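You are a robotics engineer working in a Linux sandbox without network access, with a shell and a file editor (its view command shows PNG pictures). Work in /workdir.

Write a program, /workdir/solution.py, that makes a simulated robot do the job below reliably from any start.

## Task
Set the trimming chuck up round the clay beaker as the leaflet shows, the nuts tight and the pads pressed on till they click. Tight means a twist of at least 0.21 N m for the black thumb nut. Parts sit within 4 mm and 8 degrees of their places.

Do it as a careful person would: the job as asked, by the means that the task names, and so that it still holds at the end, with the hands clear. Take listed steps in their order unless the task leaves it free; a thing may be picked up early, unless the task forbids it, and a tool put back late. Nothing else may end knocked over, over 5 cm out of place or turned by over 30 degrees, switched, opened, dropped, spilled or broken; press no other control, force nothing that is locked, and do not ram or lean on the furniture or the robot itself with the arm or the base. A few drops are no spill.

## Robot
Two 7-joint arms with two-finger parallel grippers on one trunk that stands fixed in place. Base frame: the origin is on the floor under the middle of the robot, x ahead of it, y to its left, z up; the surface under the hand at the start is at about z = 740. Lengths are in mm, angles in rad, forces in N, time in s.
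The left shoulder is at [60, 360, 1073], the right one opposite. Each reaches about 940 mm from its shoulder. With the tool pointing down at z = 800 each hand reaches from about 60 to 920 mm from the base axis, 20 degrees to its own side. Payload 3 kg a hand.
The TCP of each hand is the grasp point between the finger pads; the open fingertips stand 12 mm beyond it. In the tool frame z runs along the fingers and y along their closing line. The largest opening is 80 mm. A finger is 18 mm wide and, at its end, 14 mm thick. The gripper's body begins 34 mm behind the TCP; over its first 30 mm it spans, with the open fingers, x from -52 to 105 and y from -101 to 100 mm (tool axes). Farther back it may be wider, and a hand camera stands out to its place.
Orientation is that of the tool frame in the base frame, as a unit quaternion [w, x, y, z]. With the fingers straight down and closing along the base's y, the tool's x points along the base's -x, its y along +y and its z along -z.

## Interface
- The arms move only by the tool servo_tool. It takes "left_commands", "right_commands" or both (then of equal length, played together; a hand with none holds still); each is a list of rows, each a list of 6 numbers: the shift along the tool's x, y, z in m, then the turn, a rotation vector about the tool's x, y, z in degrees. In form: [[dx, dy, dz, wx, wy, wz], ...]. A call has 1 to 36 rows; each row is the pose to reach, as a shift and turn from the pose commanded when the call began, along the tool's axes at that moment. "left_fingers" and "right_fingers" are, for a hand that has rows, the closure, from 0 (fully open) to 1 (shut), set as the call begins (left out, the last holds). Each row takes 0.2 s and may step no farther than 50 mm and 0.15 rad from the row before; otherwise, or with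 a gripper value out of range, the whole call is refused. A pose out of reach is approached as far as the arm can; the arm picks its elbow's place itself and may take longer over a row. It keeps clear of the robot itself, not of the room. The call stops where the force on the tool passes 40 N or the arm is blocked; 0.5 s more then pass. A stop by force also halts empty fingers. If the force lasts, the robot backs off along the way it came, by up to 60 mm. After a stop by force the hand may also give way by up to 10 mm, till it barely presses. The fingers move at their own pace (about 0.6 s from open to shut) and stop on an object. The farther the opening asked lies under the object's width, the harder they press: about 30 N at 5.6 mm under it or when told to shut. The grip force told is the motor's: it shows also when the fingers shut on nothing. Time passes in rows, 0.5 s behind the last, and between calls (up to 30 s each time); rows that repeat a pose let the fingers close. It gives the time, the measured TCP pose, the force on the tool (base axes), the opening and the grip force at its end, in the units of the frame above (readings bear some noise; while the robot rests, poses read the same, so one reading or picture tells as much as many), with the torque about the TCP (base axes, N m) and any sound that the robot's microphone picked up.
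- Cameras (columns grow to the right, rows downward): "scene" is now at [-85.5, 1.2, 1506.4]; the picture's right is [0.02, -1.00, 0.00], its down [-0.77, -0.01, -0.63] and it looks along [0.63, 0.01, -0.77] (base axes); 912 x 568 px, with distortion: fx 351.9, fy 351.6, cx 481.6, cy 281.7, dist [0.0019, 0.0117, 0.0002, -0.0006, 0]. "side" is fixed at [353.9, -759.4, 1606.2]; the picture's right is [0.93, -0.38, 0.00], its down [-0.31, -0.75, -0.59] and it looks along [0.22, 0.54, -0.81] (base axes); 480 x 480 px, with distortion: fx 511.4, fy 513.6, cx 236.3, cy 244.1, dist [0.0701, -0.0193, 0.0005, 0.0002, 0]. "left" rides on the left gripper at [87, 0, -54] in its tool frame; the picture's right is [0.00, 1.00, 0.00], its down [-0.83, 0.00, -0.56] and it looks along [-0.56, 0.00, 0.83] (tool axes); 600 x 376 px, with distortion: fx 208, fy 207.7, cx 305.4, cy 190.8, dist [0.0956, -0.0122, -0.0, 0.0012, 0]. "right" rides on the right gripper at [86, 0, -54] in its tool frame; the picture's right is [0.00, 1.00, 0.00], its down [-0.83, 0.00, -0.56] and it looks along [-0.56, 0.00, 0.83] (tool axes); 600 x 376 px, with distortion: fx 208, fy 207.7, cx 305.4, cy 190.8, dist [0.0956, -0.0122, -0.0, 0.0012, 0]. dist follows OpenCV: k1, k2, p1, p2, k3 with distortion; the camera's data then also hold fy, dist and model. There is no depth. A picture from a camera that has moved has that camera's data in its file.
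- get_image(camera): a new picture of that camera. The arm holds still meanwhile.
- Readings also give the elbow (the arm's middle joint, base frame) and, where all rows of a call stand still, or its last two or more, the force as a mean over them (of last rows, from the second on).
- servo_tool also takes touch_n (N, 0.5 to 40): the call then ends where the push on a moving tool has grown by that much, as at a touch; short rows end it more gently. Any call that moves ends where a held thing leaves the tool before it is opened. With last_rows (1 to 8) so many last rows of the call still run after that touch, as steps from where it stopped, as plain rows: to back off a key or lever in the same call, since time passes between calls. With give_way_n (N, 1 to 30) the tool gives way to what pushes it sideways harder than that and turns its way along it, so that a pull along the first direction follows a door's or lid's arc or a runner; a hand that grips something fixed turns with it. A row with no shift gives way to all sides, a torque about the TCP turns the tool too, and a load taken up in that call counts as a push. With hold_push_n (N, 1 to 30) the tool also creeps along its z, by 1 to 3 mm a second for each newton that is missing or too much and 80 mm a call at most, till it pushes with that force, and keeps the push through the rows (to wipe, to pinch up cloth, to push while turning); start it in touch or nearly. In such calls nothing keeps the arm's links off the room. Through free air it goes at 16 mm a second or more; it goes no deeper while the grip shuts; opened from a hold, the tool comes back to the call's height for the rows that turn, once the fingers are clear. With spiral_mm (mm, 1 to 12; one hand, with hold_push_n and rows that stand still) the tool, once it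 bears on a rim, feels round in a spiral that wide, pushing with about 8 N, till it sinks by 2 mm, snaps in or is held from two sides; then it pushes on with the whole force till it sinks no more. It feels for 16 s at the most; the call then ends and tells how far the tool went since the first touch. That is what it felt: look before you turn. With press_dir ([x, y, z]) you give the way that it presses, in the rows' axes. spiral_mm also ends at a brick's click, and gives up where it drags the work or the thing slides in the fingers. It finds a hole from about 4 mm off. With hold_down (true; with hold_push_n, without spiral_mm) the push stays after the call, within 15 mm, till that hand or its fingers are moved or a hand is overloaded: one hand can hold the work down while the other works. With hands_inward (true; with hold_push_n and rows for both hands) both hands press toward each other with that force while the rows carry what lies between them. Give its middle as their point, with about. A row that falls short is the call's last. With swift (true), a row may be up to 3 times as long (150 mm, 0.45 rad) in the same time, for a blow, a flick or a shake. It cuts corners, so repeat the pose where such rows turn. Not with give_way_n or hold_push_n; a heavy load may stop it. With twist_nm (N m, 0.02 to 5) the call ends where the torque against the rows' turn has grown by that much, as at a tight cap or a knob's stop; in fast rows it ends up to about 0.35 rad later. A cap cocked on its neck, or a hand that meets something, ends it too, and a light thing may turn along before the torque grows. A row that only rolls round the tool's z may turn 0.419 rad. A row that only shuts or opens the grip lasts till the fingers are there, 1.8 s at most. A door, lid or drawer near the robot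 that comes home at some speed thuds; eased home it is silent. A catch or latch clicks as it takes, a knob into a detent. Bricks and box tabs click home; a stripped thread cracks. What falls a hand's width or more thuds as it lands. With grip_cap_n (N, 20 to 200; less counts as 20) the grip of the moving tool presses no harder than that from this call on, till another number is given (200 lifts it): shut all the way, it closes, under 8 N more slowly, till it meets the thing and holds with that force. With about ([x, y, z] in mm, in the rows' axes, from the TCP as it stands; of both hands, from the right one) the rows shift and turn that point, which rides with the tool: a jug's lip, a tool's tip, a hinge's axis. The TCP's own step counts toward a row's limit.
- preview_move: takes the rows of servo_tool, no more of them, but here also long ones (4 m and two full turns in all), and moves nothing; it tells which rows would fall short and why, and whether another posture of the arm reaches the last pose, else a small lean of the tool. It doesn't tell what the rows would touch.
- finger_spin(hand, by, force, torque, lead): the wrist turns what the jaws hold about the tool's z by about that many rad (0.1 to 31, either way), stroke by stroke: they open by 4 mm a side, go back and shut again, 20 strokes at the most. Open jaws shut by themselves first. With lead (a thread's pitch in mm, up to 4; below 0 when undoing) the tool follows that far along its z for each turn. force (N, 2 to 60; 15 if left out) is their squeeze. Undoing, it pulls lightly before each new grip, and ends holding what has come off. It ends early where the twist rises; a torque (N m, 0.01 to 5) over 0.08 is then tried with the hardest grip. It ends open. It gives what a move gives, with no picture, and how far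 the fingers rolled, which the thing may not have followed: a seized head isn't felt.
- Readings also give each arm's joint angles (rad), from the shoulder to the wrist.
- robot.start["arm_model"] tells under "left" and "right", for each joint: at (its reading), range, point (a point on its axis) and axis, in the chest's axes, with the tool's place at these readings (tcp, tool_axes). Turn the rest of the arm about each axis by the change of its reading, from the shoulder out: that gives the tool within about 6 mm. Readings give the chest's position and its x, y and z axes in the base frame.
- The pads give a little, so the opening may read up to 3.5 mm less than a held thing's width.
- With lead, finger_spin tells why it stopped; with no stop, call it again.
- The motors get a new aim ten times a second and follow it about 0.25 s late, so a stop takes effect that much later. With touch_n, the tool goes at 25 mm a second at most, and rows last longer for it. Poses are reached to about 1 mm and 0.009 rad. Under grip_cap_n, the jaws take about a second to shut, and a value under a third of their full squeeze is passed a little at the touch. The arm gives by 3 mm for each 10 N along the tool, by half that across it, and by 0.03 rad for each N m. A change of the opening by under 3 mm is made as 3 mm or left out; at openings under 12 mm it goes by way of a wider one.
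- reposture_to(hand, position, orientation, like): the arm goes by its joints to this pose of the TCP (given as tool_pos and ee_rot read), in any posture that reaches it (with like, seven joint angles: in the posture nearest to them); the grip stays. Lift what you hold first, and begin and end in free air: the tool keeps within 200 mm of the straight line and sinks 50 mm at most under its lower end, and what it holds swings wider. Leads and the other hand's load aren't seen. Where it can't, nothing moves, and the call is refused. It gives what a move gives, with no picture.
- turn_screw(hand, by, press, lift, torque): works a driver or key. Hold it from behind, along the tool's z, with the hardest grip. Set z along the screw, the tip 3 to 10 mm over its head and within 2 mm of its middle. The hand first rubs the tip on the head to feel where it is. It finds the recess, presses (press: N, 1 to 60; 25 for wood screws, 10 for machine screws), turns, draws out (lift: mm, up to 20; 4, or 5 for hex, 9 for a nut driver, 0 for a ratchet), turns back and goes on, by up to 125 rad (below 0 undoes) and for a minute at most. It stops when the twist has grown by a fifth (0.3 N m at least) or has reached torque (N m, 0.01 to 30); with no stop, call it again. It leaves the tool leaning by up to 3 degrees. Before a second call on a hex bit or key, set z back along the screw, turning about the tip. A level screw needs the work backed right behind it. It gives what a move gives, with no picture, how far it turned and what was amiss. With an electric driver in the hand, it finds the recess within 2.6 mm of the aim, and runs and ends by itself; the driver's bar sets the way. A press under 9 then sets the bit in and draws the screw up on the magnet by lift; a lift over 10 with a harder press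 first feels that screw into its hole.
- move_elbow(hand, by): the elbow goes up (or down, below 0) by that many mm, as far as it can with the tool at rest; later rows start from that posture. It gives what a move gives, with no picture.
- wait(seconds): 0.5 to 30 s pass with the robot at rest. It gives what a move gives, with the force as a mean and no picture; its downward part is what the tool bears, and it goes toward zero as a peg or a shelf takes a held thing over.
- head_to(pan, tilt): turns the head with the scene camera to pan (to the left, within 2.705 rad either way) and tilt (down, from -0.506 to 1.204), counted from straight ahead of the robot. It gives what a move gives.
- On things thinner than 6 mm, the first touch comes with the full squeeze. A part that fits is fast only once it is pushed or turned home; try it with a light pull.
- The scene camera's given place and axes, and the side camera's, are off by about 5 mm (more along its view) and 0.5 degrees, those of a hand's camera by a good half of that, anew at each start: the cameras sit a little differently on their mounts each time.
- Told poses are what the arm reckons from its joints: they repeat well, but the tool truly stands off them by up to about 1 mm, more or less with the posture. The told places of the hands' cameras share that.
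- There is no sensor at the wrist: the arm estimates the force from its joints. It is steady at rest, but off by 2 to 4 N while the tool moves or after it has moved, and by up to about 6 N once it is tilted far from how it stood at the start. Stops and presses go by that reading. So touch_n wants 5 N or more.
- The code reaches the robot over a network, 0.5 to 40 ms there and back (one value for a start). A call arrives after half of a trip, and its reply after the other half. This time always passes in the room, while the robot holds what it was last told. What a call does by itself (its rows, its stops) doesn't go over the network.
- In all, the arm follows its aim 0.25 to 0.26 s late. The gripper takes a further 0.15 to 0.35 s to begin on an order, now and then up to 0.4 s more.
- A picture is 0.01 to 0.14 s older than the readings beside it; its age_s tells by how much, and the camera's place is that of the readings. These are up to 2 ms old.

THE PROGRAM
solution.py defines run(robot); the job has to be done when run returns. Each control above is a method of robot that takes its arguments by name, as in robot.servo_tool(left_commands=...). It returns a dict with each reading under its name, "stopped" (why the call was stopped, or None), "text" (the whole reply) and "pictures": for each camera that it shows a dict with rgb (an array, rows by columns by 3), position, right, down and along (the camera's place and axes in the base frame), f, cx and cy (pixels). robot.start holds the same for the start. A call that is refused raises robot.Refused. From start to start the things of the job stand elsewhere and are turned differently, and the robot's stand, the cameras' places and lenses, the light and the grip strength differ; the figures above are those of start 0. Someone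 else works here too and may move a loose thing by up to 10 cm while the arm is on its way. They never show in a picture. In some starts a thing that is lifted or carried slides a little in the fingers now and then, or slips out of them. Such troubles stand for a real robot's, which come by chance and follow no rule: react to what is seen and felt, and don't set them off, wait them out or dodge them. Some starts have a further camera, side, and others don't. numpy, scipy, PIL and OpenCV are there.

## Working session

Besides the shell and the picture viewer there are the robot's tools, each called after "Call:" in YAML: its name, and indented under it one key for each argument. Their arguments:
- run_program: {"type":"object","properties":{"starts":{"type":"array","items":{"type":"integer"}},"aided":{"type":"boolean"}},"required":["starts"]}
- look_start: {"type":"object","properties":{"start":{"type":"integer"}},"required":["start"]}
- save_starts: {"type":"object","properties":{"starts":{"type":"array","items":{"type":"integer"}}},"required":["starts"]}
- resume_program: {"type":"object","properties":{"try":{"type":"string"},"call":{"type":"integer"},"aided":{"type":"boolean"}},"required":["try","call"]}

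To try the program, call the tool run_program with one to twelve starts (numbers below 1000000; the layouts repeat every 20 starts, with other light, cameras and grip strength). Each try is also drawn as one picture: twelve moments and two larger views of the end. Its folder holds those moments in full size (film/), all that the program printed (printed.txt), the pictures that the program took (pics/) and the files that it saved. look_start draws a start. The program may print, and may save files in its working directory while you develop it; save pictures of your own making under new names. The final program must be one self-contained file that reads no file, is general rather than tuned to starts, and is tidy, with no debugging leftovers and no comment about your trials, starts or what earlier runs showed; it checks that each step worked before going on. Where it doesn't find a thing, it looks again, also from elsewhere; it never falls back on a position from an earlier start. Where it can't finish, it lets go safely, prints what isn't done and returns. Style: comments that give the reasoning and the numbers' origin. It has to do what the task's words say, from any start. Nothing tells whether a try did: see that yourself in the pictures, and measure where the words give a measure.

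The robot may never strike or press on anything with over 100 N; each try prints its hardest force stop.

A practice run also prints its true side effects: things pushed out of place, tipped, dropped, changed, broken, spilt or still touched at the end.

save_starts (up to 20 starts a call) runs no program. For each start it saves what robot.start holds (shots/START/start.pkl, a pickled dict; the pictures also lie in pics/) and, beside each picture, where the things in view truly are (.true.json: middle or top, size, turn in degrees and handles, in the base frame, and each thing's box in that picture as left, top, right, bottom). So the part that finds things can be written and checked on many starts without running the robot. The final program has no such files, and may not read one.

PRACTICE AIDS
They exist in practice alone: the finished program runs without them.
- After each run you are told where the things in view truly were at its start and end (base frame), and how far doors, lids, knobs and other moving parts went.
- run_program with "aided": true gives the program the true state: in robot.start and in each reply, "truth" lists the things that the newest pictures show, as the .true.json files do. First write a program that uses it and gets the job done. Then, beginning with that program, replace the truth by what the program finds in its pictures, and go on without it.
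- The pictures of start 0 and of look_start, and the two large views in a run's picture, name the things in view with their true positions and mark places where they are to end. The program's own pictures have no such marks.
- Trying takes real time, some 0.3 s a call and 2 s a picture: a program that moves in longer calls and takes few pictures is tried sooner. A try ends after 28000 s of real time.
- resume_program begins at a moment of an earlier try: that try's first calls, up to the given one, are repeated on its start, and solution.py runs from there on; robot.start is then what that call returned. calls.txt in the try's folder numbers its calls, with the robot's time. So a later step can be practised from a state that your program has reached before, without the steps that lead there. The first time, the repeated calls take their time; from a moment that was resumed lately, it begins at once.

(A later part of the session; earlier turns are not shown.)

```bash
cd /workdir && ls && wc -l src/*.py && cat src/50_finding.py
```

```text
ba.py
build.py
col.py
collect.py
crops.py
data
dbg.py
dev.py
exp1.py
exp2.py
exp3.py
fit0.py
flip.py
keep
lg
lib0.py
log.txt
meas.py
mont.py
pics
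py
rep.py
runs
shim.py
shots
shp.py
slip.py
solution.py
src
start0
t_cache.py
t_find.py
t_plan.py
t_plate.py
tmp
vw.py
   277 src/10_geometry.py
   123 src/20_parts.py
   269 src/30_vision.py
   195 src/40_arm.py
   419 src/50_finding.py
   300 src/60_planning.py
   180 src/70_looking.py
   421 src/80_job.py
  2184 total


# ----------------------------------------------------------------------------
# Finding things
# ----------------------------------------------------------------------------

CELL = 3.0
SURE = 0.62  # a part in plain view scores 0.6 to 0.9; wood grain, shadows and wrong poses stay under 0.5
JUST_LEFT = 0.28  # this is enough for a part that the hand itself has left there


def level_grid(low, high, height):
    x, y = np.meshgrid(np.arange(low[0], high[0], CELL), np.arange(low[1], high[1], CELL), indexing='ij')
    return np.stack([x, y, np.full_like(x, height)], -1)


def tile(place):
    return place + level_grid((-30, -30), (30, 30), 0).reshape(-1, 3)


def level_map(grid, views, images, masks):
    """The mean over the views of what their images show at a level grid, and how many views see each cell."""
    total = weight = 0
    for view, image, mask in zip(views, images, masks):
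        uv = view.project(grid)
        seen = view.contains(uv) & (sample(mask, uv) == 0)
        total, weight = total + seen * sample(image, uv), weight + seen
    return total / np.maximum(weight, 1), weight


def spots(values, seen, inner, outer, strictness=1.0):
    """How far the values in an inner ring round each cell exceed those in an outer one (pairs of radii)."""
    size = int(outer[1] / CELL)
    radii = CELL * np.hypot(*np.mgrid[-size:size + 1, -size:size + 1])
    means = []
    for start, end in (inner, outer):
        kernel = (radii >= start) & (radii <= end)
        kernel, weight = (kernel / kernel.sum()).astype(np.float32), (seen > 0).astype(np.float32)
        means.append(cv2.filter2D(weight * values.astype(np.float32), -1, kernel)
                     / np.maximum(cv2.filter2D(weight, -1, kernel), 0.5))
    return means[0] - strictness * means[1]


def peaks(grid, values, apart, least):
    """The grid's places with the highest values, highest first."""
    values = values.copy()
    while values.max() > least:
        place = grid[np.unravel_index(values.argmax(), values.shape)]
        yield place
        values[np.linalg.norm(grid - place, axis=-1) < apart] = least


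def find_plate(views, low, high):
    """The plate is a disc that gives more blue light than the wood round it. Gives how well it fits, and it."""
    grid = level_grid(np.subtract(low, 160), np.add(high, 160), PLATE_TOP)
    blues = [np.log(view.rgb[..., 2] + np.float32(6)) for view in views]
    values, seen = level_map(grid, views, [blue - np.median(blue) for blue in blues],
                             [view.cover(view.screens, 3) for view in views])
    inside = ((grid[..., :2] >= low) & (grid[..., :2] <= high)).all(-1)
    found = []
    for place in itertools.islice(peaks(grid, inside * spots(values, seen, (100, 119), (121, 140)), 40, 0.02), 3):
        plate = fit(Body(PLATE, pose(place)), views, springs((9, 9, 0.01), 0.01), reaches=(7, 5, 3), coarse=True)
        turns = [Body(PLATE, plate.frame @ pose(rotation=turn(Z, yaw))) for yaw in range(-60, 60, 3)]
        plate = max(turns, key=lambda body: agreement(body, views, coarse=True, slack=2))
        plate = fit(plate, views, springs((5, 5, 0.01), (0.01, 0.01, 3)), reaches=(3, 2), coarse=True)
        found.append((agreement(plate, views, coarse=True, slack=2), plate))
    return max(found, key=lambda pair: pair[0], default=(0, None))


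def white_of(view, plate):
    """The colour of the bare plate in this camera, as gains of red, green and blue."""
    points = to_world(plate.frame, level_grid((-70, -70), (70, 70), 0))
    colour = np.median(sample(view.rgb, view.project(points)).reshape(-1, 3), 0)
    return colour / colour[1]


def largest_patch(mask):
    labels, _ = ndimage.label(ndimage.binary_opening(mask, iterations=3))
    return labels == 1 + np.bincount(labels.ravel(), minlength=2)[1:].argmax()


class Bench:
    """What is known of the things on the bench."""

    def __init__(self, plate):
        self.plate, self.loose, self.fitted = plate, [], []
        self.board = pose((*plate.frame[:2, 3], BOARD_TOP), turn(Z, heading(plate.frame[:3, 0])))
        self.furniture = [Body(Shape(Block((-2000, -2000, 0), (2000, 2000, TABLE_TOP))), np.eye(4)),
                          Body(Shape(Block((*BOARD_LOW, -12), (*BOARD_HIGH, 0))), self.board), Body(SHELVES, self.board)]
        self.holders = [Body(RACK, self.board)] + [Body(PEG, self.board @ pose(at)) for at in PEGS]
        self.bystanders, self.failed_poses = [], []

    def things(self, *without):
        """All that can hide a part."""
        return [body for body in [self.plate, *self.holders, *self.loose, *self.fitted] if body not in without]

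    def obstacles(self, *without):
        return self.furniture + self.bystanders + self.things(*without)

    def missing(self, kind):
        return kind.count - sum(body.kind is kind for body in self.loose + self.fitted)

    def note_bump(self, tool):
        """The hand did not get to this pose. Someone may have moved a loose thing there, from up to 100 mm away."""
        self.failed_poses.append(tool)
        for part in self.loose:
            part.checked &= np.linalg.norm((part.middle - tool[:3, 3])[:2]) > 180

    def misses_at(self, place, within=40):
        return sum(np.linalg.norm((failed[:3, 3] - place)[:2]) < within for failed in self.failed_poses)

    def misses_with(self, tool):
        return sum(np.linalg.norm(strain_of(tool, failed, np.zeros(3))) < 25 for failed in self.failed_poses)

    def stowed(self, kind):
        """The parts of this kind as they would sit in those of their holders that are vacant."""
        seats = [self.board @ pose(seat) for seat in {POST: RACK_HOLES, WASHER: PEGS + 12 * Z}[kind]]
        seats += [jaw.frame @ pose(JAW_POST_HOLE * X) for jaw in self.fitted if jaw.kind is JAW and kind is POST]
        return [part for part in (Body(kind.shape, seat, kind) for seat in seats)
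                if all(np.linalg.norm(part.middle - body.middle) > 8 for body in self.loose + self.fitted)]

    def loosen(self, part):
        self.fitted.remove(part)
        self.loose.append(part)
        part.checked, part.least_score = True, JUST_LEFT

    def move_plate(self, frame):
        """The plate lies loose, and what is fitted goes with it."""
        for body in self.fitted:
            body.frame = frame @ inverse(self.plate.frame) @ body.frame
        self.plate.frame = frame

    def note_bystanders(self, scene):
        """Finds the cloth and the leaflet in the scene camera's view. Gives whether the leaflet is to be seen."""
        middle = self.board[:2, 3]
        grid = level_grid(middle + (-200, -600), middle + (350, 750), TABLE_TOP + 2)
        uv = scene.project(grid)
        cloth = largest_patch(sample(scene.likeness('orange'), uv) > 0.5)
        if cloth.sum() * CELL ** 2 > 100 ** 2:
            self.bystanders.append(Body(Shape(Heap(grid, cloth, slope=0.7)), np.eye(4)))
        # The leaflet's foot is the near border of the large white or grey patch behind the board.
        paper = np.maximum(sample(scene.likeness('grey'), uv), sample(scene.likeness('white'), uv)) > 0.5
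        paper = largest_patch(paper & (grid[..., 0] > middle[0] + BOARD_HIGH[0]) & (np.abs(grid[..., 1] - middle[1]) < 550))
        columns = np.flatnonzero(paper.any(0))
        if len(columns) * CELL < 300:
            return False
        x, y, _ = grid[paper.argmax(0)[columns], columns].T
        slope, intercept = stats.siegelslopes(x, y)
        # Pale wood may have joined the patch at one end, so the middle is taken between the quartiles.
        centre = np.percentile(y[np.abs(slope * y + intercept - x) < 12], (25, 75)).mean()
        foot = pose((slope * centre + intercept, centre, TABLE_TOP), turn(Z, -np.degrees(np.arctan(slope))))
        self.bystanders.append(Body(LEAFLET, foot))
        return True

    def is_open(self, points):
        """Whether the points lie over the table, but not by or under the leaflet."""
        xy = to_local(self.board, points)[..., :2]
        behind, aside, _ = np.moveaxis(to_local(self.bystanders[-1].frame, points), -1, 0)
        return ((xy > TABLE_LOW + 6) & (xy < TABLE_HIGH - 6)).all(-1) & ((behind < -10) | (np.abs(aside) > 240))

    def ground(self, points):
        """The height of a fitted part, the plate, a peg's shoulder, the rack, the board or the table under the points."""
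        xy = to_local(self.board, points)[..., :2]
        on_plate = np.linalg.norm((points - self.plate.middle)[..., :2], axis=-1) < 120
        on_peg, in_hole = (np.any([np.linalg.norm(xy - at[:2], axis=-1) < radius for at in centres], 0)
                           for centres, radius in ((PEGS, 7), (RACK_HOLES, 6)))
        on_rack = ((xy > RACK.low[:2]) & (xy < RACK.high[:2])).all(-1) & ~in_hole
        on_board = ((xy > BOARD_LOW) & (xy < BOARD_HIGH)).all(-1)
        heights = np.select([on_plate, on_peg, on_rack, on_board],
                            [PLATE_TOP + SEAT, BOARD_TOP + 12, BOARD_TOP + RACK.high[2], BOARD_TOP], TABLE_TOP)
        for body in self.fitted if on_plate.any() else ():
            across = (points - body.top)[..., :2] @ body.frame[:2, :2] / body.shape.high[:2]
            under = np.linalg.norm(across, np.inf if body.kind is JAW else 2, axis=-1) < 1
            heights = np.maximum(heights, under * body.top[2])
        return heights

    def rested(self, kind, place, rotation, level=None):
        """A part turned so, with its middle over the place. It rests on nothing higher than the level, or the ground there."""
        body = Body(kind.shape, pose(place - rotation @ kind.shape.middle, rotation), kind)
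        body.frame[2, 3] += np.max(np.minimum(self.ground(body.skin), level or self.ground(place)) - body.skin[:, 2])
        return body

    def lying_posts(self, place):
        """The middles and axes of posts in a tile round the place, turned every way. Each leans so that it lies lowest."""
        ways = np.tile([turn(Z, yaw) @ X for yaw in range(0, 180, 9)], (len(tile(place)), 1))
        middles, along, slopes = np.repeat(tile(place), 20, 0), np.linspace(-32, 32, 14), np.radians(range(-55, 56, 5))
        cells = (middles + along[:, None, None] * ways - place + 66)[..., 1::-1] / CELL
        ground = sample(np.float32(self.ground(place + level_grid((-66, -66), (67, 67), 0))), cells.round())
        heights = np.array([(ground - np.float32(along[:, None] * np.tan(slope)))[np.abs(along) < 35 * np.cos(slope)].max(0)
                            + POST.width / 2 / np.cos(slope) for slope in slopes])
        middles[:, 2], slope = heights.min(0), slopes[heights.argmin(0)]
        steady = np.abs(slope) < slopes[-1]
        return middles[steady], unit(ways + np.outer(np.tan(slope), Z))[steady]

    def guesses(self, kind, place):
        """The ways in which a part may rest here: upright, tilted over the board's edge, leaning, lying or upside down."""
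        around = place + 0.8 * kind.shape.radius * np.array([X, Y, -X, -Y])
        drop = (self.ground(around).max() - self.ground(around)) @ unit(around - place)
        tilts = [turn(unit(np.cross(Z, drop)), tilt) for tilt in (0, 12, 24)] if np.linalg.norm(drop) > 1 else [np.eye(3)]
        if kind is JAW:
            rotations = [tilt @ turn(Z, yaw) for tilt in tilts + [turn(X, 0)] for yaw in range(0, 180, 10)]
            rotations += [turn(Z, yaw) @ turn(lean) for lean in (90 * X, 25 * Y, -25 * Y) for yaw in range(0, 180, 10)]
        else:
            sideways = {NUT: (65, 90), MAT: (25, 50), WASHER: (20, 60), POST: (), CONE: (105,)}.get(kind, (90,))
            rotations = tilts + [turn(Z, yaw) @ turn(Y, tilt) for tilt in sideways for yaw in range(0, 360, 15)]
            rotations += [] if kind.reversible else [turn(Y, 180)]
        levels = set(self.ground(np.vstack([place, around])))
        return [self.rested(kind, place, rotation, level) for rotation in rotations for level in levels]


def reversed_pose(body, axis):
    """The body turned by half a turn about one of its axes, through its middle."""
    flip = turn(axis, 180)
    return Body(body.shape, body.frame @ pose(body.shape.middle - flip @ body.shape.middle, flip), body.kind)


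def jammed_parts(kind, mouth):
    """The ways in which a part may hang askew in the mouth of its place."""
    tilts = [turn(turn(Z, yaw) @ Y, tilt) for tilt in (10, 19, 28, 40, 55) for yaw in range(0, 360, 15)]
    return [Body(kind.shape, mouth @ pose(rotation=tilt) @ pose(-5 * Z), kind) for tilt in tilts]


def mean_seen(samples):
    """For each candidate, the mean of its samples that the views show; less where they show few."""
    values = np.hstack(samples)
    return np.nansum(values, 1) / (np.isfinite(values).sum(1) + values.shape[1] / len(samples) / 2)


def gleams(body):
    """Whether it is a post that lies or leans far, and so mirrors the lamps in a streak."""
    return body.kind is POST and abs(body.axis[2]) < 0.8


@functools.lru_cache(8)
def background(bench, view):
    """The floor and the leaflet, which are as grey as some of the parts."""
    return ~bench.is_open(view.on_level(TABLE_TOP)) | view.cover(bench.bystanders[-1:])


class Search:
    """The search for one kind of part in some views, among other things that are known.

    Those are blanked out, except the bare plate, and the rack and fitted parts under the level, on which the part may lie.
    """

    def __init__(self, bench, kind, views, others, level):
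        self.bench, self.kind, self.views, self.others = bench, kind, views, others
        beneath = [body for body in bench.fitted if body.top[2] < level and body.kind.shade != kind.shade]
        beneath += [rack for rack in bench.holders[:1] if BOARD_TOP + RACK.high[2] < level and kind.shade not in ('tan', 'brass')]
        known = [Body(PINS_AND_RAILS, body.frame) if body is bench.plate else body for body in others if body not in beneath]
        alike = [bench.plate] if kind.colour in ('grey', 'white') else []
        self.outline_masks = {view: view.cover(known + view.screens, 1) | background(bench, view) for view in views}
        self.masks = {view: mask | view.cover(alike, 1) for view, mask in self.outline_masks.items()}
        greys = [body for body in known if not body.kind or body.kind.shade == 'grey']
        self.gleam_masks = {view: view.cover(greys + view.screens, 1) | background(bench, view) for view in views}

    def mirrors(self, middle):
        """Whether the part's colour tells nothing here: steel looks like the plate, and a standing post mirrors the wood."""
        return (self.kind in STEEL) & (middle[..., 2] > BOARD_TOP + 18)

    def places(self, low, high):
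        """Patches of the kind's colour and about its size."""
        shape, colour = self.kind.shape, self.kind.colour
        grid = level_grid(low, high, 0)
        grid[..., 2] = np.maximum(self.bench.ground(grid), BOARD_TOP - 6) + min(shape.high[2], self.kind.width) / 2
        values, seen = level_map(grid, self.views, [view.likeness(colour) for view in self.views], self.masks.values())
        scores = spots(values, seen, (0, self.kind.width / 2), (shape.radius, shape.radius + 12), 1.5)
        return (place for place in peaks(grid, scores, shape.radius, 0.08)
                if all(body.distance(place[None])[0] > 0 for body in self.bench.bystanders))

    def gleam(self, middles, axes):
        return mean_seen([view.gleam(middles, axes, mask) for view, mask in self.gleam_masks.items()])

    def standing(self, place):
        """How clear the outline of the upright part is at best in a 60 mm tile round the place, and the part there."""
        feet = tile(place)
        feet[:, 2] = self.bench.ground(feet)
        # Within the tile the part is seen from about one side, so the same edges make its outline.
        body = Body(self.kind.shape, pose(feet.mean(0)))
        merit = mean_seen([view.edge_clarity(body, feet - feet.mean(0), mask) for view, mask in self.outline_masks.items()])
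        return merit.max(), Body(self.kind.shape, pose(feet[merit.argmax()]), self.kind)

    def lying(self, place):
        """The same for the gleam of a post that lies or leans."""
        middles, axes = self.bench.lying_posts(place)
        merit = self.gleam(middles, axes)
        frame = pose(middles[merit.argmax()], swing(Z, axes[merit.argmax()])) @ pose(-POST.shape.middle)
        return merit.max(), Body(POST.shape, frame, POST)

    def outlined(self, places):
        """The parts that are likeliest by their outline alone in the vacant holders and the tiles round the places."""
        for body in self.bench.stowed(self.kind) if self.kind in STEEL else ():
            if np.linalg.norm((places - body.middle)[:, :2], axis=1).min() < 45:
                yield body
                views, mouth = self.best_views(body.middle), shifted(body.frame, (20 if self.kind is POST else 7) * Z)
                yield max(jammed_parts(self.kind, mouth), key=lambda part: agreement(part, views, coarse=True, slack=2))
        for find, count in [(self.lying, 8)] * (self.kind is POST) + [(self.standing, 40)]:
            yield from (body for _, body in sorted(map(find, places), key=lambda pair: -pair[0])[:count])

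    def patches(self, body, view):
        """In a window round the body: the pixels of its outline, and those of its colour in or near that."""
        inside = view.cover([body])
        x, y, width, height = cv2.boundingRect(inside)
        rim = 2 + min(width, height) // 4
        window = np.s_[max(y - rim, 0):y + height + rim, max(x - rim, 0):x + width + rim]
        free, near = 1 - self.masks[view][window], cv2.dilate(inside[window], np.ones((2 * rim + 1,) * 2))
        return np.float32(inside[window] * free), view.likeness(self.kind.colour)[window] * free * near

    def overlap(self, body, views):
        """Intersection over union of the two patches."""
        patches = [self.patches(body, view) for view in views]
        return sum(np.sum(a * b) for a, b in patches) / (sum(np.sum(np.maximum(a, b)) for a, b in patches) + 20)

    def centred(self, body, views, outside=1):
        """The body, slid at its height till the middles of the two patches meet. `outside` weighs the colour beyond it."""
        for _ in range(6):
            rows, offsets = [1e-3 * np.eye(2)], [np.zeros(2)]
            for view in views:
                outline, colour = self.patches(body, view)
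                moments = cv2.moments(outline), cv2.moments(colour * np.maximum(outline, outside))
                if min(m['m00'] for m in moments) > 10:
                    middles = [np.array([m['m10'], m['m01']]) / m['m00'] for m in moments]
                    rows.append(np.transpose(view.project(body.middle + [X, Y]) - view.project(body.middle)))
                    offsets.append(middles[1] - middles[0])
            step = np.linalg.lstsq(np.vstack(rows), np.concatenate(offsets), rcond=None)[0]
            body = Body(body.shape, shifted(body.frame, (*step, 0)), self.kind)
            if np.linalg.norm(step) < 0.5 + outside / 2:
                break
        if outside:  # pale wood beside the part may pass for its colour and pull it off
            return max(body, self.centred(body, views, 0), key=lambda body: self.overlap(body, views))
        return body

    def score(self, body, views):
        """Edges and colour count alike.

        A part is unlikely to float, to stand on its head, to sink into things, or to be where the fingers found nothing.
        """
        room = clearance(body.skin, self.bench.furniture + self.others, 8)
        doubt = 0.15 * ramp(room, 1.5, 8) + 0.035 * (body.axis[2] < -0.7) + 0.3 * ramp(-room, 2, 7)
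        doubt += 0.04 * self.bench.misses_at(body.middle) + (not self.bench.is_open(body.middle))
        edges, colour = agreement(body, views, self.others, coarse=True), self.overlap(body, views)
        if gleams(body):
            colour = max(colour, *self.gleam(body.middle[None], body.axis[None]))
        elif self.mirrors(body.middle):
            colour = max(colour, edges)
        return (edges + colour) / 2 - doubt

    def best_views(self, place):
        """The three views that show most of a part here, from nearest."""
        masks = self.outline_masks if self.mirrors(place) else self.masks

        def worth(view):
            uv = view.project(place + self.kind.shape.radius * np.array([X, Y, -X, -Y, 0 * Z]))
            return np.mean(view.contains(uv) & (sample(masks[view], uv) == 0)) / np.linalg.norm(view.eye - place)
        return [view for view in sorted(self.views, key=worth, reverse=True)[:3] if worth(view) > 0]

    def refined(self, body, views, reaches=(4, 3, 2, 1.3)):
        if not gleams(body):
            return fit(body, views, springs((5, 5, 1.5), 8), self.others, reaches, coarse=True)
        # Its long sides fit anywhere along it, and its streaks may pass for them, so it is kept on a short rein.
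        give = 0.1 if abs(body.axis[2]) < 0.03 else 1.5
        for longest in (16, 6):
            slid = [Body(POST.shape, shifted(body.frame, way * body.axis), POST) for way in range(-longest, longest + 1, 2)]
            body = max(slid, key=lambda body: self.score(body, views))
            body = fit(body, views, springs((2, 2, give), (2 * give, 2 * give, 4)), self.others, (2.5, 1.8, 1.3), coarse=True)
        return body

    def part_at(self, place, also=()):
        """How well the likeliest of the usual poses near the place and of some more fits, and the part in that pose."""
        views, also = self.best_views(place), [*also, *self.outlined([place])]  # a neighbour may have the same colour
        for _ in range(2):
            guesses = sorted(self.bench.guesses(self.kind, place), key=lambda body: -self.overlap(body, views))
            stances = {(round(body.axis[2], 2), round(body.middle[2] / 6)): body for body in guesses[::-1]}
            guesses = [self.centred(body, views) for body in dict.fromkeys([*stances.values(), *guesses[:5]])]
            place = max(guesses, key=lambda body: self.overlap(body, views)).middle
        best = max([self.refined(body, views) for body in [*also, *guesses]], key=lambda body: self.score(body, views))
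        best = max(best, self.refined(best, views, (9, 6, 4, 3, 2, 1.3)), key=lambda body: self.score(body, views))
        if self.kind is JAW or not self.kind.reversible:
            other_way = self.refined(reversed_pose(best, Z if self.kind is JAW else X), views, (2, 1.3))
            best = max(best, other_way, key=lambda body: self.score(body, views))
        return self.score(best, views), best

    def trials(self, low, high, ruled_out):
        """The same for each likely place in a stretch of the bench."""
        def untried(place):
            return all(np.linalg.norm(place - at) > 20 for at in ruled_out)

        # Steel parts are first sought by their outline, on and near the plate, the rack and the pegs.
        tiles = to_world(self.bench.board, list(itertools.product(range(-150, 151, 60), range(-390, 151, 60), [0])))
        for body in self.outlined(tiles) if self.kind in STEEL else ():
            if untried(body.middle):
                views = self.best_views(body.middle)
                yield self.score(body := self.refined(body, views), views), body
        for place in itertools.islice(filter(untried, self.places(low, high)), 5):
            yield self.part_at(place)

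    def measured(self, body):
        """The part, fitted finely. If it about stands upright, or as a post about lies flat, it does so exactly."""
        views, ground = self.best_views(body.middle), self.bench.ground(body.middle + 3 * np.array([X, Y, -X, -Y]))
        free = fit(body, views, springs((2, 2, 1), 4), self.others, reaches=(1.5, 1))
        if angle(free.axis, Z) < 10 and np.ptp(ground) == 0 and abs(free.frame[2, 3] - ground[0]) < 4:
            level = Body(body.shape, pose((*free.frame[:2, 3], ground[0]), swing(free.axis, Z) @ free.frame[:3, :3]), self.kind)
        elif self.kind is POST and abs(free.axis[2]) < 0.07 and abs(free.middle[2] - ground[0] - 4) < 2.5:
            flat = swing(free.axis, free.axis * (1, 1, 0)) @ free.frame[:3, :3]
            level = self.bench.rested(POST, free.middle, flat, ground[0])
        else:
            return free
        return fit(level, views, springs((2, 2, 0.1), (0.05, 0.05, 3)), self.others, reaches=(1.5, 1, 1))


def likeliest_part(bench, kind, views, low, high, ruled_out=()):
    """How well the likeliest part of this kind fits that isn't known yet, and that part. It may lie on the chuck."""
    best = 0, None
    for level in (0, np.inf) if bench.fitted else (0,):
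        for trial in Search(bench, kind, views, bench.things(), level).trials(low, high, ruled_out):
            best = max(best, trial, key=lambda pair: pair[0])
            if best[0] > SURE:
                return best
    return best
```

```bash
cd /workdir && cat src/70_looking.py src/80_job.py | cut -c1-200 | head -c 29000
```

```text
# ----------------------------------------------------------------------------
# Getting about and keeping track of things
# ----------------------------------------------------------------------------

class Unfinished(Exception):
    """The job can't be carried on."""


class Lookout:
    SEARCH_ORDER = JAW, PAD, SPINNER, MAT, CONE, BEAKER, NUT, POST, WASHER  # the plainest colours first
    OVER_ALL = PLATE_TOP + POST.shape.high[2] + 8  # above whatever may stand on the bench unseen

    def __init__(self, robot):
        self.robot, self.arms, self.bench = robot, [Arm(robot, side) for side in ('left', 'right')], None

    def park(self, arm):
        """Beside the work and over the leaflet's height, out of the way of the other arm and the head's camera."""
        place = np.array([380, 580 * arm.sign, HIGH])
        if np.linalg.norm(arm.tool[:3, 3] - place) > 20:
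            self.fly(arm, pose(place, DOWN))

    def travel(self, arm, goal, opening=None):
        for other in self.arms:
            if other is not arm:
                self.park(other)
        try:
            self.fly(arm, goal, opening)
        except Bumped:
            self.bench.note_bump(goal)
            raise

    def fly(self, arm, goal, opening=None):
        """Straight up, across and straight down; across as low as leaves 18 mm of room and, if it can be, an easy posture."""
        skin, obstacles = arm.skin(max(arm.opening, opening or 0)), self.bench.obstacles() if self.bench else []
        floor, row_shift = (self.OVER_ALL, arm.ROW_SHIFT) if np.linalg.norm((goal - arm.tool)[:2, 3]) > 70 else (0, GENTLE)
        if self.bench and goal[2, 3] < HIGH and abs((goal - self.bench.board)[1, 3]) > BOARD_HIGH[1] + 130:
            row_shift = GENTLE  # little is known of what stands by the table's ends

        def clear(tool):
            points = to_world(tool, skin)
            return points[:, 2].min() > floor and clearance(points, obstacles, 19) > 18

        def ends(height):
            return [shifted(tool, max(height - tool[2, 3], 0) * Z) for tool in (arm.tool, goal)]

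        best = np.inf, HIGH  # the share of the way that is awkward for the arm, and its height
        for height in np.arange(min(arm.tool[2, 3], goal[2, 3], 1000), HIGH, 10):
            start, end = ends(height)
            way = [start, *arm.path(start, end, 20)]
            if best[0] and clear(end) and all(map(clear, way)):
                best = min(best, (np.mean([arm.posture(tool) is None for tool in way[::3]]), height))
        start, end = ends(best[1])
        try:
            if start[2, 3] > arm.tool[2, 3] + 1:
                arm.move(start, row_shift=25)
            arm.move(end, opening, row_shift)
            arm.raise_elbow()
            flipped = arm.joints[5] < 0
        except Stuck:
            flipped = True
        if flipped:
            arm.unwind(end)
            arm.move(end, opening, GENTLE)
        if end[2, 3] > goal[2, 3] + 1:
            arm.move(goal, row_shift=GENTLE, touch_n=15)

    def look_from(self, arm, tool, opening=FULL_OPENING):
        self.travel(arm, tool, opening)
        arm.play([arm.tool] * 2)  # a picture is a little older than its pose, so the arm comes to rest first
        return arm.look()

    def look_at_chuck(self, arm, *more):
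        """A picture in which the plate, and the fitted parts named, are measured anew."""
        bench, view = self.bench, arm.look()
        screens = bench.things(bench.plate) + ([arm.held()] if arm.load else [])
        stiffness = springs((2, 2, 0.5), (0.1, 0.1, 1))
        plate = fit(bench.plate, [view], stiffness, screens)
        if agreement(plate, [view], screens) < 0.3:
            far = fit(bench.plate, [view], springs((10, 10, 0.5), (0.1, 0.1, 5)), screens, reaches=(14, 9, 6, 4, 3, 2, 1.3, 1))
            plate = max(plate, far, key=lambda body: agreement(body, [view], screens))
        bench.move_plate(plate.frame)
        for body in more:
            if body in bench.fitted:
                others = [other for other in screens + [bench.plate] if other is not body]
                body.frame = fit(body, [view], springs(*PLAY.get(body.kind, SNUG)), others).frame
        return view

    def get_bearings(self):
        """Finds the plate and what stands round the board, and learns how each hand's camera sits."""
        for arm in self.arms:
            self.park(arm)
        for pan, tilt in ((0, 0.885), (0.25, 0.8), (-0.25, 0.97)):
            self.robot.head_to(pan=pan, tilt=tilt)
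            scene = View(self.robot.get_image(camera='scene')['pictures']['scene'])
            score, rough = find_plate([scene], (400, -250), (850, 250))
            if score > 0.5:
                scene.white, self.bench = white_of(scene, rough), Bench(rough)
                if self.bench.note_bystanders(scene):
                    break
        else:
            raise Unfinished('the chuck plate with the leaflet behind it is not to be seen')
        for arm in self.arms:
            plate = self.bench.plate = self.calibrate(arm)
        scene.frame, self.bench = shifted(scene.frame, plate.middle - rough.middle), Bench(plate)
        self.bench.note_bystanders(scene)
        self.bench.loose += self.bench.stowed(POST) + self.bench.stowed(WASHER)

    def calibrate(self, arm):
        middle = self.bench.plate.frame[:2, 3]
        for height, more in ((890, 0), (910, 25), (890, -25)):
            tools = [arm.drawn_in(pose((*middle + (x, y * arm.sign), height), attitude(yaw * arm.sign + more)))
                     for x, y, yaw in ((0, 20, 0), (-10, -10, -70), (-10, 0, 40))]
            try:
                views = [self.look_from(arm, tool, opening) for tool, opening in zip(tools, (80, 40, 8))]
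            except (Mishap, self.robot.Refused):
                continue
            _, plate = find_plate(views, middle - 60, middle + 60)
            if plate:
                mount, plate = calibrate(views, arm.told_mount, plate)
                if agreement(plate, views) > 0.35:
                    arm.mount, arm.white = mount, white_of(views[0], plate)
                    return plate
        raise Unfinished(f'the {arm.side} camera does not show the chuck plate clearly')

    def survey(self, shift):
        """Views of the whole bench, nearly straight down from 290 mm, and closer ones of the chuck once work has begun."""
        views, board = [], self.bench.board
        for arm in sorted(self.arms, key=lambda arm: arm.tool[2, 3]):
            tool = pose(to_world(board, (10, 0, 175)) + shift / 3, attitude(-90 * arm.sign))
            if self.bench.fitted and arm.posture(tool) is not None:
                self.travel(arm, tool, FULL_OPENING)
                arm.play([arm.tool] * 2)
                views.append(self.look_at_chuck(arm))
            for x, y in ((-140, 120), (-10, 300), (-140, 380)):
                tool = pose(to_world(board, (x, y * arm.sign, 278)) + shift, attitude(0, 20)) @ pose(-arm.mount[:3, 3])
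                if arm.posture(tool) is not None:
                    views.append(self.look_from(arm, tool))
        return views

    def take_stock(self):
        """Searches for the parts whose places aren't known, from other viewpoints each time, and looks at each closely."""
        bench, ruled_out = self.bench, collections.defaultdict(list)
        rounds = ((0, 0, 0), 0, 0.43), ((70, -70, 0), 0, 0.43), ((30, 80, 20), 110, 0.36), ((110, -30, 0), 140, 0.3)
        for shift, wider, enough in rounds:
            low, high = bench.board[:2, 3] + (-225, -520 - wider), bench.board[:2, 3] + (200 + wider, 560 + wider)
            wanted = [kind for kind in self.SEARCH_ORDER for _ in range(bench.missing(kind))]
            views = self.survey(np.array(shift)) if wanted else []
            for kind in wanted:
                score, part = likeliest_part(bench, kind, views, low, high, ruled_out[kind])
                if score > 0.25:
                    part.least_score = enough
                    bench.loose.append(part)
            while unchecked := [part for part in bench.loose if not part.checked]:
                # The beaker is tall enough to be in the way of a close look, so it is made sure of first.
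                hand = min((arm.tool[:3, 3] for arm in self.arms), key=lambda place: place[2])
                part = min(unchecked, key=lambda body: (body.kind is not BEAKER, np.linalg.norm(body.middle - hand)))
                if self.inspect(part) < JUST_LEFT:
                    ruled_out[part.kind].append(part.middle)
                if part.kind is BEAKER and bench.missing(BEAKER):
                    break
        return True

    def inspect(self, part, *other_guesses):
        """Measures a loose part in two close views, and forgets it if they don't bear it out. Gives its score."""
        views = [self.look_from(arm, tool) for arm, tool in plan_looks(self.bench, self.arms, part)]
        if not views:  # it is out of reach
            self.bench.loose.remove(part)
            return 0
        search = Search(self.bench, part.kind, views, self.bench.things(part), part.middle[2])
        score, seen = search.part_at(part.middle, also=[part, *other_guesses])
        if part.kind.reversible and seen.axis @ (Z if part.either_way else part.axis) < 0:
            seen = reversed_pose(seen, X)
        part.checked = True
        if score > part.least_score:
            part.frame, part.least_score = search.measured(seen).frame, np.clip(0.75 * score, JUST_LEFT, part.least_score)
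        else:
            self.bench.loose.remove(part)
        return score


# ----------------------------------------------------------------------------
# The job
# ----------------------------------------------------------------------------

class Place:
    """Where a part goes: its pose on a host, and how far over that its foot first meets something."""

    def __init__(self, kind, host, local, depth):
        self.kind, self.host, self.local, self.depth = kind, host, local, depth

    @property
    def frame(self):
        """The part comes straight down to the mouth, even where the host leans a little."""
        mouth = to_world(self.host.frame, self.local[:3, 3] + self.depth * Z)
        return pose(mouth - self.depth * Z, turn(Z, heading(self.host.frame[:3, 0])) @ self.local[:3, :3])

    def holds(self, part):
        """Every place guides its part, so one that is close by, upright and at the right height is in it."""
        off = (part.frame - self.frame)[:3, 3]
        return abs(off[2]) < 3 and np.linalg.norm(off) < 6 and angle(part.axis, Z) < 8


THREAD_PITCH, THREAD_LENGTH = 1.25, 7.0  # a nut drops over the stud's tip, and is then screwed down this far
TIGHT_LAG = np.degrees(0.03 * 0.21) + 0.3  # the wrist gives by 0.03 rad for each N m, and has some play besides
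# How far the play in its seat lets a fitted part shift (mm) and turn (degrees), about the base axes.
PLAY = {JAW: ((1, 1, 0.2), (0.2, 0.2, 1.5)), POST: ((1.5, 1.5, 0.3), (2, 2, 0.1)), PAD: ((2, 2, 1), (2, 2, 0.1)),
        BEAKER: ((1.5, 1.5, 0.5), (1, 1, 0.1)), SPINNER: ((1.5, 1.5, 0.7), (1, 1, 0.1))}
SNUG = (0.7, 0.7, 1), (1.5, 1.5, 0.1)


def centred_hold(tool, part):
    """The part's pose in the tool frame once the pads have squared it to themselves and pushed it to the middle."""
    local = inverse(tool) @ part.frame
    flat = part.kind is JAW or abs(local[1, 2]) > 0.7
    across = local[:3, np.abs(local[1, :3]).argmax()] if flat else unit(Y - local[:3, 2] * local[1, 2])
    local = pose(rotation=swing(across * np.sign(across[1]), Y)) @ local
    return shifted(local, -to_world(local, part.shape.middle) * Y)


class Job(Lookout):

    def set_up_chuck(self):
        """The leaflet's steps 2 to 10. Heights count from the plate: mat 12, jaw 18, washer 4, beaker 82 to its recess."""
        self.get_bearings()
        self.persist(self.take_stock)
        self.persist(self.set_aside, self.may_topple)
        plate = self.bench.plate
        # The far station leaves the least choice of grips, so it gets the first choice of parts.
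        stations = sorted(STATIONS, key=lambda station: -(plate.frame @ station)[0, 0])

        def on_pin(kind, height, depth=None):
            return Place(kind, plate, pose((SEAT + height) * Z), depth or PIN_HEIGHT - SEAT - height)

        def on_studs(kind, height, hole=0.0):
            return [Place(kind, plate, station @ pose((STUD_CIRCLE - hole, 0, SEAT + height)), STUD_HEIGHT - SEAT - height)
                    for station in stations]

        self.fit_part(on_pin(MAT, 0))
        self.fit_part(on_pin(CONE, 12))
        jaws = [self.fit_part(place) for place in on_studs(JAW, 0, JAW_STUD_HOLE)]
        for place in on_studs(WASHER, 18):
            self.fit_part(place)
        for place in on_studs(NUT, 22 + THREAD_LENGTH):
            self.persist(self.tighten, self.fit_part(place), place)
        holes = [Place(POST, jaw, pose(JAW_POST_HOLE * X), 18) for jaw in jaws]
        posts = [self.fit_part(hole) for hole in holes]
        for post, hole in zip(posts, holes):
            self.fit_pad(post, hole)
        beaker = self.fit_part(on_pin(BEAKER, 12, depth=68))  # the pads' tops are the first that it could meet
        self.fit_part(Place(SPINNER, beaker, pose(82 * Z), 6))

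    def persist(self, step, *arguments):
        """Repeats a step till it gives a result. After a mishap the hands are emptied and lost parts are sought."""
        troubled = False
        for _ in range(20):
            try:
                if troubled:
                    self.empty_hands()
                    self.take_stock()
                    troubled = False
                if result := step(*arguments):
                    return result
            except (Mishap, self.robot.Refused) as mishap:
                print(f'Trying again: {mishap}.')
                troubled = True
        raise Unfinished('a step has not come off in twenty moves')

    def may_topple(self, part):
        """Whether it is the beaker and stands over the board's edge, from where it could roll off the bench."""
        return part.kind is BEAKER and abs(part.axis[2]) > 0.7 and 0.1 < np.mean(self.bench.ground(part.skin) < BOARD_TOP) < 0.9

    def set_aside(self, condition):
        """Moves the loose parts that meet the condition to free spots on the board."""
        for part in list(filter(condition, self.bench.loose)):
            if plan := next(plans_to_stand(self.bench, self.arms, part, shunned=[self.bench.plate]), None):
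                self.take(plan)
                self.lay_down(plan)
        return True

    def fit_part(self, place):
        return self.persist(self.move_toward, place)

    def fit_pad(self, post, hole):
        """A post's ends look alike, but a pad catches on only one. So without a click, the post is turned over."""
        for _ in range(4):
            place = Place(PAD, post, pose(55 * Z), 15)
            pad = self.fit_part(place)
            for _ in range(2):
                self.persist(self.press_pad, pad)
            if self.heard_click():
                return
            print('The pad has not clicked, so its post is turned over.')
            self.bench.loosen(pad)
            self.persist(self.set_aside, place.holds)
            self.bench.loosen(post)
            post.frame, post.either_way = reversed_pose(post, X).frame, False
            post = self.fit_part(hole)
        raise Unfinished('a pad does not click')

    def move_toward(self, place):
        """One move with a part: to the place, which gives the fitted part, or one that makes that possible."""
        bench, kind = self.bench, place.kind
        parts = [body for body in bench.loose if body.kind is kind]
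        if not parts:
            self.take_stock()
            parts = [body for body in bench.loose if body.kind is kind]
        if not parts:
            raise Unfinished(f'no {kind.name} is to be found')
        for part in filter(place.holds, parts):
            bench.loose.remove(part)
            bench.fitted.append(part)
            return part
        # One that has fallen on the chuck would be in the way of the others.
        parts = [part for part in parts if bench.ground(part.middle) > PLATE_TOP] or parts
        plans = [plan for part in parts if (plan := plan_either_way(bench, self.arms, part, place.frame))]
        if plans:
            plan = min(plans, key=lambda plan: plan.cost)
            spin = inverse(place.frame) @ plan.frame
            self.take(plan)
            guided = self.put(plan.arm, place, spin)
            return self.confirm(plan.arm, place, guided)
        plan = next(plans_to_prepare(bench, self.arms, parts, place.frame), None)
        if plan is None:
            if min(bench.misses_at(part.middle) for part in parts) >= 3:
                raise Unfinished(f'the {kind.name} lies where it can not be gripped')
            for part in parts:  # it may have been seen wrongly, so it is sought anew, with less trust in this place
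                bench.loose.remove(part)
                bench.failed_poses += [pose(part.middle)] * 3
            raise Mishap(f'the {kind.name} can not be gripped where it seems to lie')
        self.take(plan)
        self.lay_down(plan)
        return None

    def take(self, plan):
        """Picks a part up, after a last look at whether it is still there."""
        arm, part, kind = plan.arm, plan.part, plan.part.kind
        back = unit(Z - plan.pick[:3, 1] * plan.pick[2, 1])  # upward between the pads
        above = (part.skin[:, 2].max() + 24 - plan.pick[2, 3]) * back

        def back_off():
            self.bench.failed_poses.append(plan.pick)
            part.checked = False
            arm.grip(plan.opening)
            arm.lift(above[2])

        try:
            view, others = self.look_from(arm, shifted(plan.pick, above), plan.opening), self.bench.things(part)
        except Mishap:
            back_off()
            raise
        seen = fit(part, [view], springs((1.5, 1.5, 0.3), (0.7, 0.7, 2)), others)
        expected = Body(part.shape, part.frame)
        if Search(self.bench, kind, [view], others, part.middle[2]).score(seen, [view]) < part.least_score:
            self.inspect(part)
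            if part not in self.bench.loose or expected.distance(part.skin).max() > 3:
                self.bench.failed_poses.append(plan.pick)  # it has been moved, or was never there
                raise Mishap(f'the {kind.name} is not where it was')
            seen = Body(part.shape, shifted(expected.frame, part.middle - expected.middle))
            self.travel(arm, shifted(plan.pick, above), plan.opening)
        pick, part.frame = seen.frame @ inverse(expected.frame) @ plan.pick, seen.frame
        if kind is POST:
            pick = shifted(pick, -1.5 * Z)  # one that lies is so low that the fingertips had better graze the ground

        arm.trim(shifted(pick, above - 6 * back))
        touched = arm.play(arm.path(arm.tool, pick, 5), touch_n=9)
        if np.linalg.norm((arm.tool - pick)[:3, 3]) > 3:
            back_off()
            self.bench.note_bump(pick)
            raise Mishap(f'the fingers met something on their way to the {kind.name}')
        if not touched:
            arm.trim(pick)
        arm.grip(0, grip_cap_n=20 if kind is BEAKER else 200)  # the beaker is of unfired clay
        # The opening reads up to 3.5 mm under the width of what is held, and rubber gives 3 mm more.
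        if not -2 < width_of(part, pick) - arm.opening < (7.5 if kind is PAD else 4.5):
            back_off()
            raise Mishap(f'the fingers did not get round the {kind.name}')
        self.bench.loose.remove(part)
        arm.load = Body(part.shape, centred_hold(arm.tool, part), kind)
        for either in self.arms:
            either.heard.clear()
        arm.lift(26)

    def measure_hold(self, arm, view, missed):
        """The part may have slid down or swung between the pads, but it can't have moved across them."""
        held, across = arm.held(), view.tool[:3, 1]
        # A post's polished tip hardly shows, so a swing is believed only once it has missed its hole.
        swings = range(-18, 19, 6) if missed or held.kind is not POST else (0,)
        if held.kind is PAD:  # the rubber gives in the grip
            held.shape = Shape(Squashed(*PAD.shape.solids, arm.load.frame[1, :3], min(arm.opening / PAD.width, 1)))
        down = unit(across * across[2] - Z)
        stiffness = springs((0.8, 0.5, 1.2), (0.5, 2, 0.5), np.column_stack([np.cross(across, down), across, down]))
        best = fit(held, [view], stiffness)
        starts = [Body(held.shape, moved(held.frame, np.r_[slide * down, swung * across], view.tool[:3, 3]), held.kind)
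                  for slide in np.arange(0, 13, 2) for swung in swings]
        starts.sort(key=lambda body: -agreement(body, [view], coarse=True, slack=1.5))
        rival = max((fit(body, [view], stiffness, reaches=(2, 1.3, 1)) for body in starts[:6]),
                    key=lambda body: agreement(body, [view]))
        if agreement(rival, [view]) > agreement(best, [view]) + 0.07:
            best = rival
        holds = arm.load.frame, inverse(view.tool) @ best.frame
        if np.linalg.norm((best.frame - held.frame)[:3, 3]) > 1:
            # An edge behind the part may pass for its own, so such a change must show against another background too.
            arm.lift(10)
            arm.play([arm.tool])
            view = arm.look()
            before, after = (agreement(Body(held.shape, view.tool @ hold), [view]) for hold in holds)
            if after < before + 0.05:
                return
        arm.load.frame = holds[1]

    def put(self, arm, place, spin=np.eye(4)):
        """Brings the held part down to the place and lets it go. Gives whether it stayed in the fingers till then."""
        def goal(height):
            return shifted(place.frame @ spin @ inverse(arm.load.frame), height * Z)

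        over = goal(place.depth + 16)
        try:
            self.travel(arm, over)
            self.lower(arm, place, goal)
        except Slipped:
            if np.linalg.norm((arm.tool - over)[:2, 3]) > 8:  # else it may well have dropped home
                raise
        guided, arm.load = arm.load is not None, None
        arm.grip(max(place.kind.width, arm.opening) + RELEASE)
        arm.lift(30)
        return guided

    def lower(self, arm, place, goal):
        """Aims by the hand's camera and feels the part home. `goal` gives the tool's pose for a height over the place."""
        def left():
            return arm.tool[2, 3] - goal(0)[2, 3]

        # The fingertips may land first; from up to 7 mm the part then drops home by itself.
        home = min(7.5, max(place.depth / 2, 3))
        for missed in range(5):
            for _ in range(3):
                arm.play([arm.tool])
                self.measure_hold(arm, self.look_at_chuck(arm, place.host), missed)
                if np.linalg.norm(strain_of(arm.tool, goal(place.depth + 4), np.zeros(3))) < 2.5:
                    break
                arm.move(goal(place.depth + 4), row_shift=6, touch_n=12)
            arm.trim(goal(place.depth + 3))
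            before = np.inf
            while before - 2 > left() > 1:  # a press varies in pace and drifts aside, so it is renewed while it makes way
                before = left()
                arm.press(goal(before), 7, before / 10 + 1.5)
            if left() > home and place.depth:
                arm.press(arm.tool, 8, 7, spiral_mm=3)
            if left() < home:
                return
            arm.lift(max(place.depth + 8 - left(), 5))
        raise Mishap(f'the {place.kind.name} does not go home')

    def confirm(self, arm, place, guided):
        """Looks whether the part that has just left the fingers sits in its place, and gives it if so."""
        kind = place.kind
        arm.play([arm.tool] * 2, min(kind.width + 25, FULL_OPENING))
        view, others = self.look_at_chuck(arm), self.bench.things()
        stiffness = springs(*PLAY.get(kind, SNUG))
        bodies = [fit(Body(kind.shape, shifted(place.frame, height * Z), kind), [view], stiffness, others)
                  for height in np.arange(0, place.depth + 4, 3.5)]
        scores = [agreement(body, [view], others) - 0.08 * (index > 0) for index, body in enumerate(bodies)]
        part = bodies[np.argmax(scores)]
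        # A part gives 0.45 or more, a vacant place about 0.2. One that fell may hang askew in a way that one view can't tell.
        if max(scores) < 0.42 or not place.holds(part) or not guided:
            self.bench.loose.append(bodies[0])
            self.inspect(*bodies, *jammed_parts(kind, shifted(place.frame, place.depth * Z)))
            raise Mishap(f'the {kind.name} is not plainly in its place')
        self.bench.fitted.append(part)
        return part

    def lay_down(self, plan):
        self.put(plan.arm, Place(plan.part.kind, Body(None, np.eye(4)), plan.frame, 0))
        part = outcome(self.bench, plan)
        part.either_way, part.least_score = plan.part.either_way, JUST_LEFT
        self.bench.loose.append(part)
        self.inspect(part)

    def empty_hands(self):
        for arm in self.arms:
            if arm.tool[2, 3] < self.OVER_ALL:
                arm.lift(20)
            if arm.load:
                part = arm.held()
                spots = free_spots(self.bench, part, ())
                rotations = [UPRIGHT] * (part.kind is not POST) + [on_side(part), part.frame[:3, :3]]
                plan = next((plan for rotation in rotations
                             for plan in plans_to_lay_down(self.bench, arm, part, arm.tool, arm.opening, rotation, spots)), None)
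                if plan is None:
                    raise Unfinished(f'there is no room to put the {part.kind.name} down')
                self.lay_down(plan)

    def tighten(self, nut, place):
        """Screws the nut down stroke by stroke, till the wrist's give shows that it is tight."""
        def foot():
            return shifted(place.frame, -THREAD_LENGTH * Z)[:3, 3]

        strokes = plan_strokes(self.bench, self.arms, nut, foot())
        if strokes is None:
            raise Unfinished('no hand can turn the thumb nut')
        arm, pitch, first, last = strokes
        opened = NUT.width + 10

        def grip_at(yaw, sunk=0.0):
            return nut_grip(foot() - sunk * Z, yaw, pitch)

        def yaw_now():
            return first + (heading(arm.tool[:3, 1]) - 90 - first + 260) % 360 - 260

        def take_hold():
            arm.trim(grip_at(first))
            arm.grip(0, grip_cap_n=200)
            if not -4.5 < arm.opening - NUT.width < 2:
                arm.grip(opened)
                raise Mishap('the fingers missed the thumb nut')

        def let_go():
            turns.append(first - yaw_now())
            arm.grip(opened)
            arm.play([grip_at(yaw) for yaw in np.linspace(yaw_now(), first, int(abs(turns[-1]) / 8) + 2)[1:]])

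        def spin():
            """One quick stroke. Gives whether the twist seemed to rise; that reading is too rough to be relied on."""
            take_hold()
            # Half a millimetre of push helps the thread to catch.
            rows = [grip_at(yaw, 0.5 + THREAD_PITCH * (first - yaw) / 360) for yaw in np.arange(first - 8, last - 1, -8)]
            stopped = arm.play(rows, twist_nm=0.3)
            let_go()
            return stopped

        def nudge():
            """Turns on by three degrees, and gives by how much the wrist stayed behind."""
            before = yaw_now()
            arm.play([pose(arm.tool[:3, 3], turn(Z, -3) @ arm.tool[:3, :3])] * 2)
            return 3 - (before - yaw_now())

        def resists():
            """One slow stroke. Gives whether the wrist fell behind. The pads may slip, so it goes on for five firm steps."""
            take_hold()
            lag = firm_steps = 0
            while firm_steps < 5 and yaw_now() > max(last, first - 60):
                lag = max(lag + nudge(), 0)
                firm_steps += lag >= TIGHT_LAG
            let_go()
            return firm_steps > 0

        self.travel(arm, grip_at(first, -30), opened)
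        arm.play([arm.tool])
        self.look_at_chuck(arm)
        arm.move(grip_at(first), row_shift=5, touch_n=9)
        turns, whole = [], 360 * THREAD_LENGTH / THREAD_PITCH
        while not ((spin() or sum(turns) > 1.1 * whole) and resists() and resists()):
            if sum(turns) > 2 * whole or len(turns) > 100:
                arm.lift(30)
                raise Mishap('the thumb nut does not get tight')
        arm.lift(30)
        arm.play([arm.tool] * 2, 60)
        view, others = self.look_at_chuck(arm), self.bench.things(nut)
        bodies = [fit(Body(NUT.shape, pose(foot() + height * Z), NUT), [view], springs(*SNUG), others) for height in (0, 3, 6)]
        nut.frame = max(bodies, key=lambda body: agreement(body, [view], others)).frame
        if nut.frame[2, 3] > foot()[2] + 2.5:
        
```

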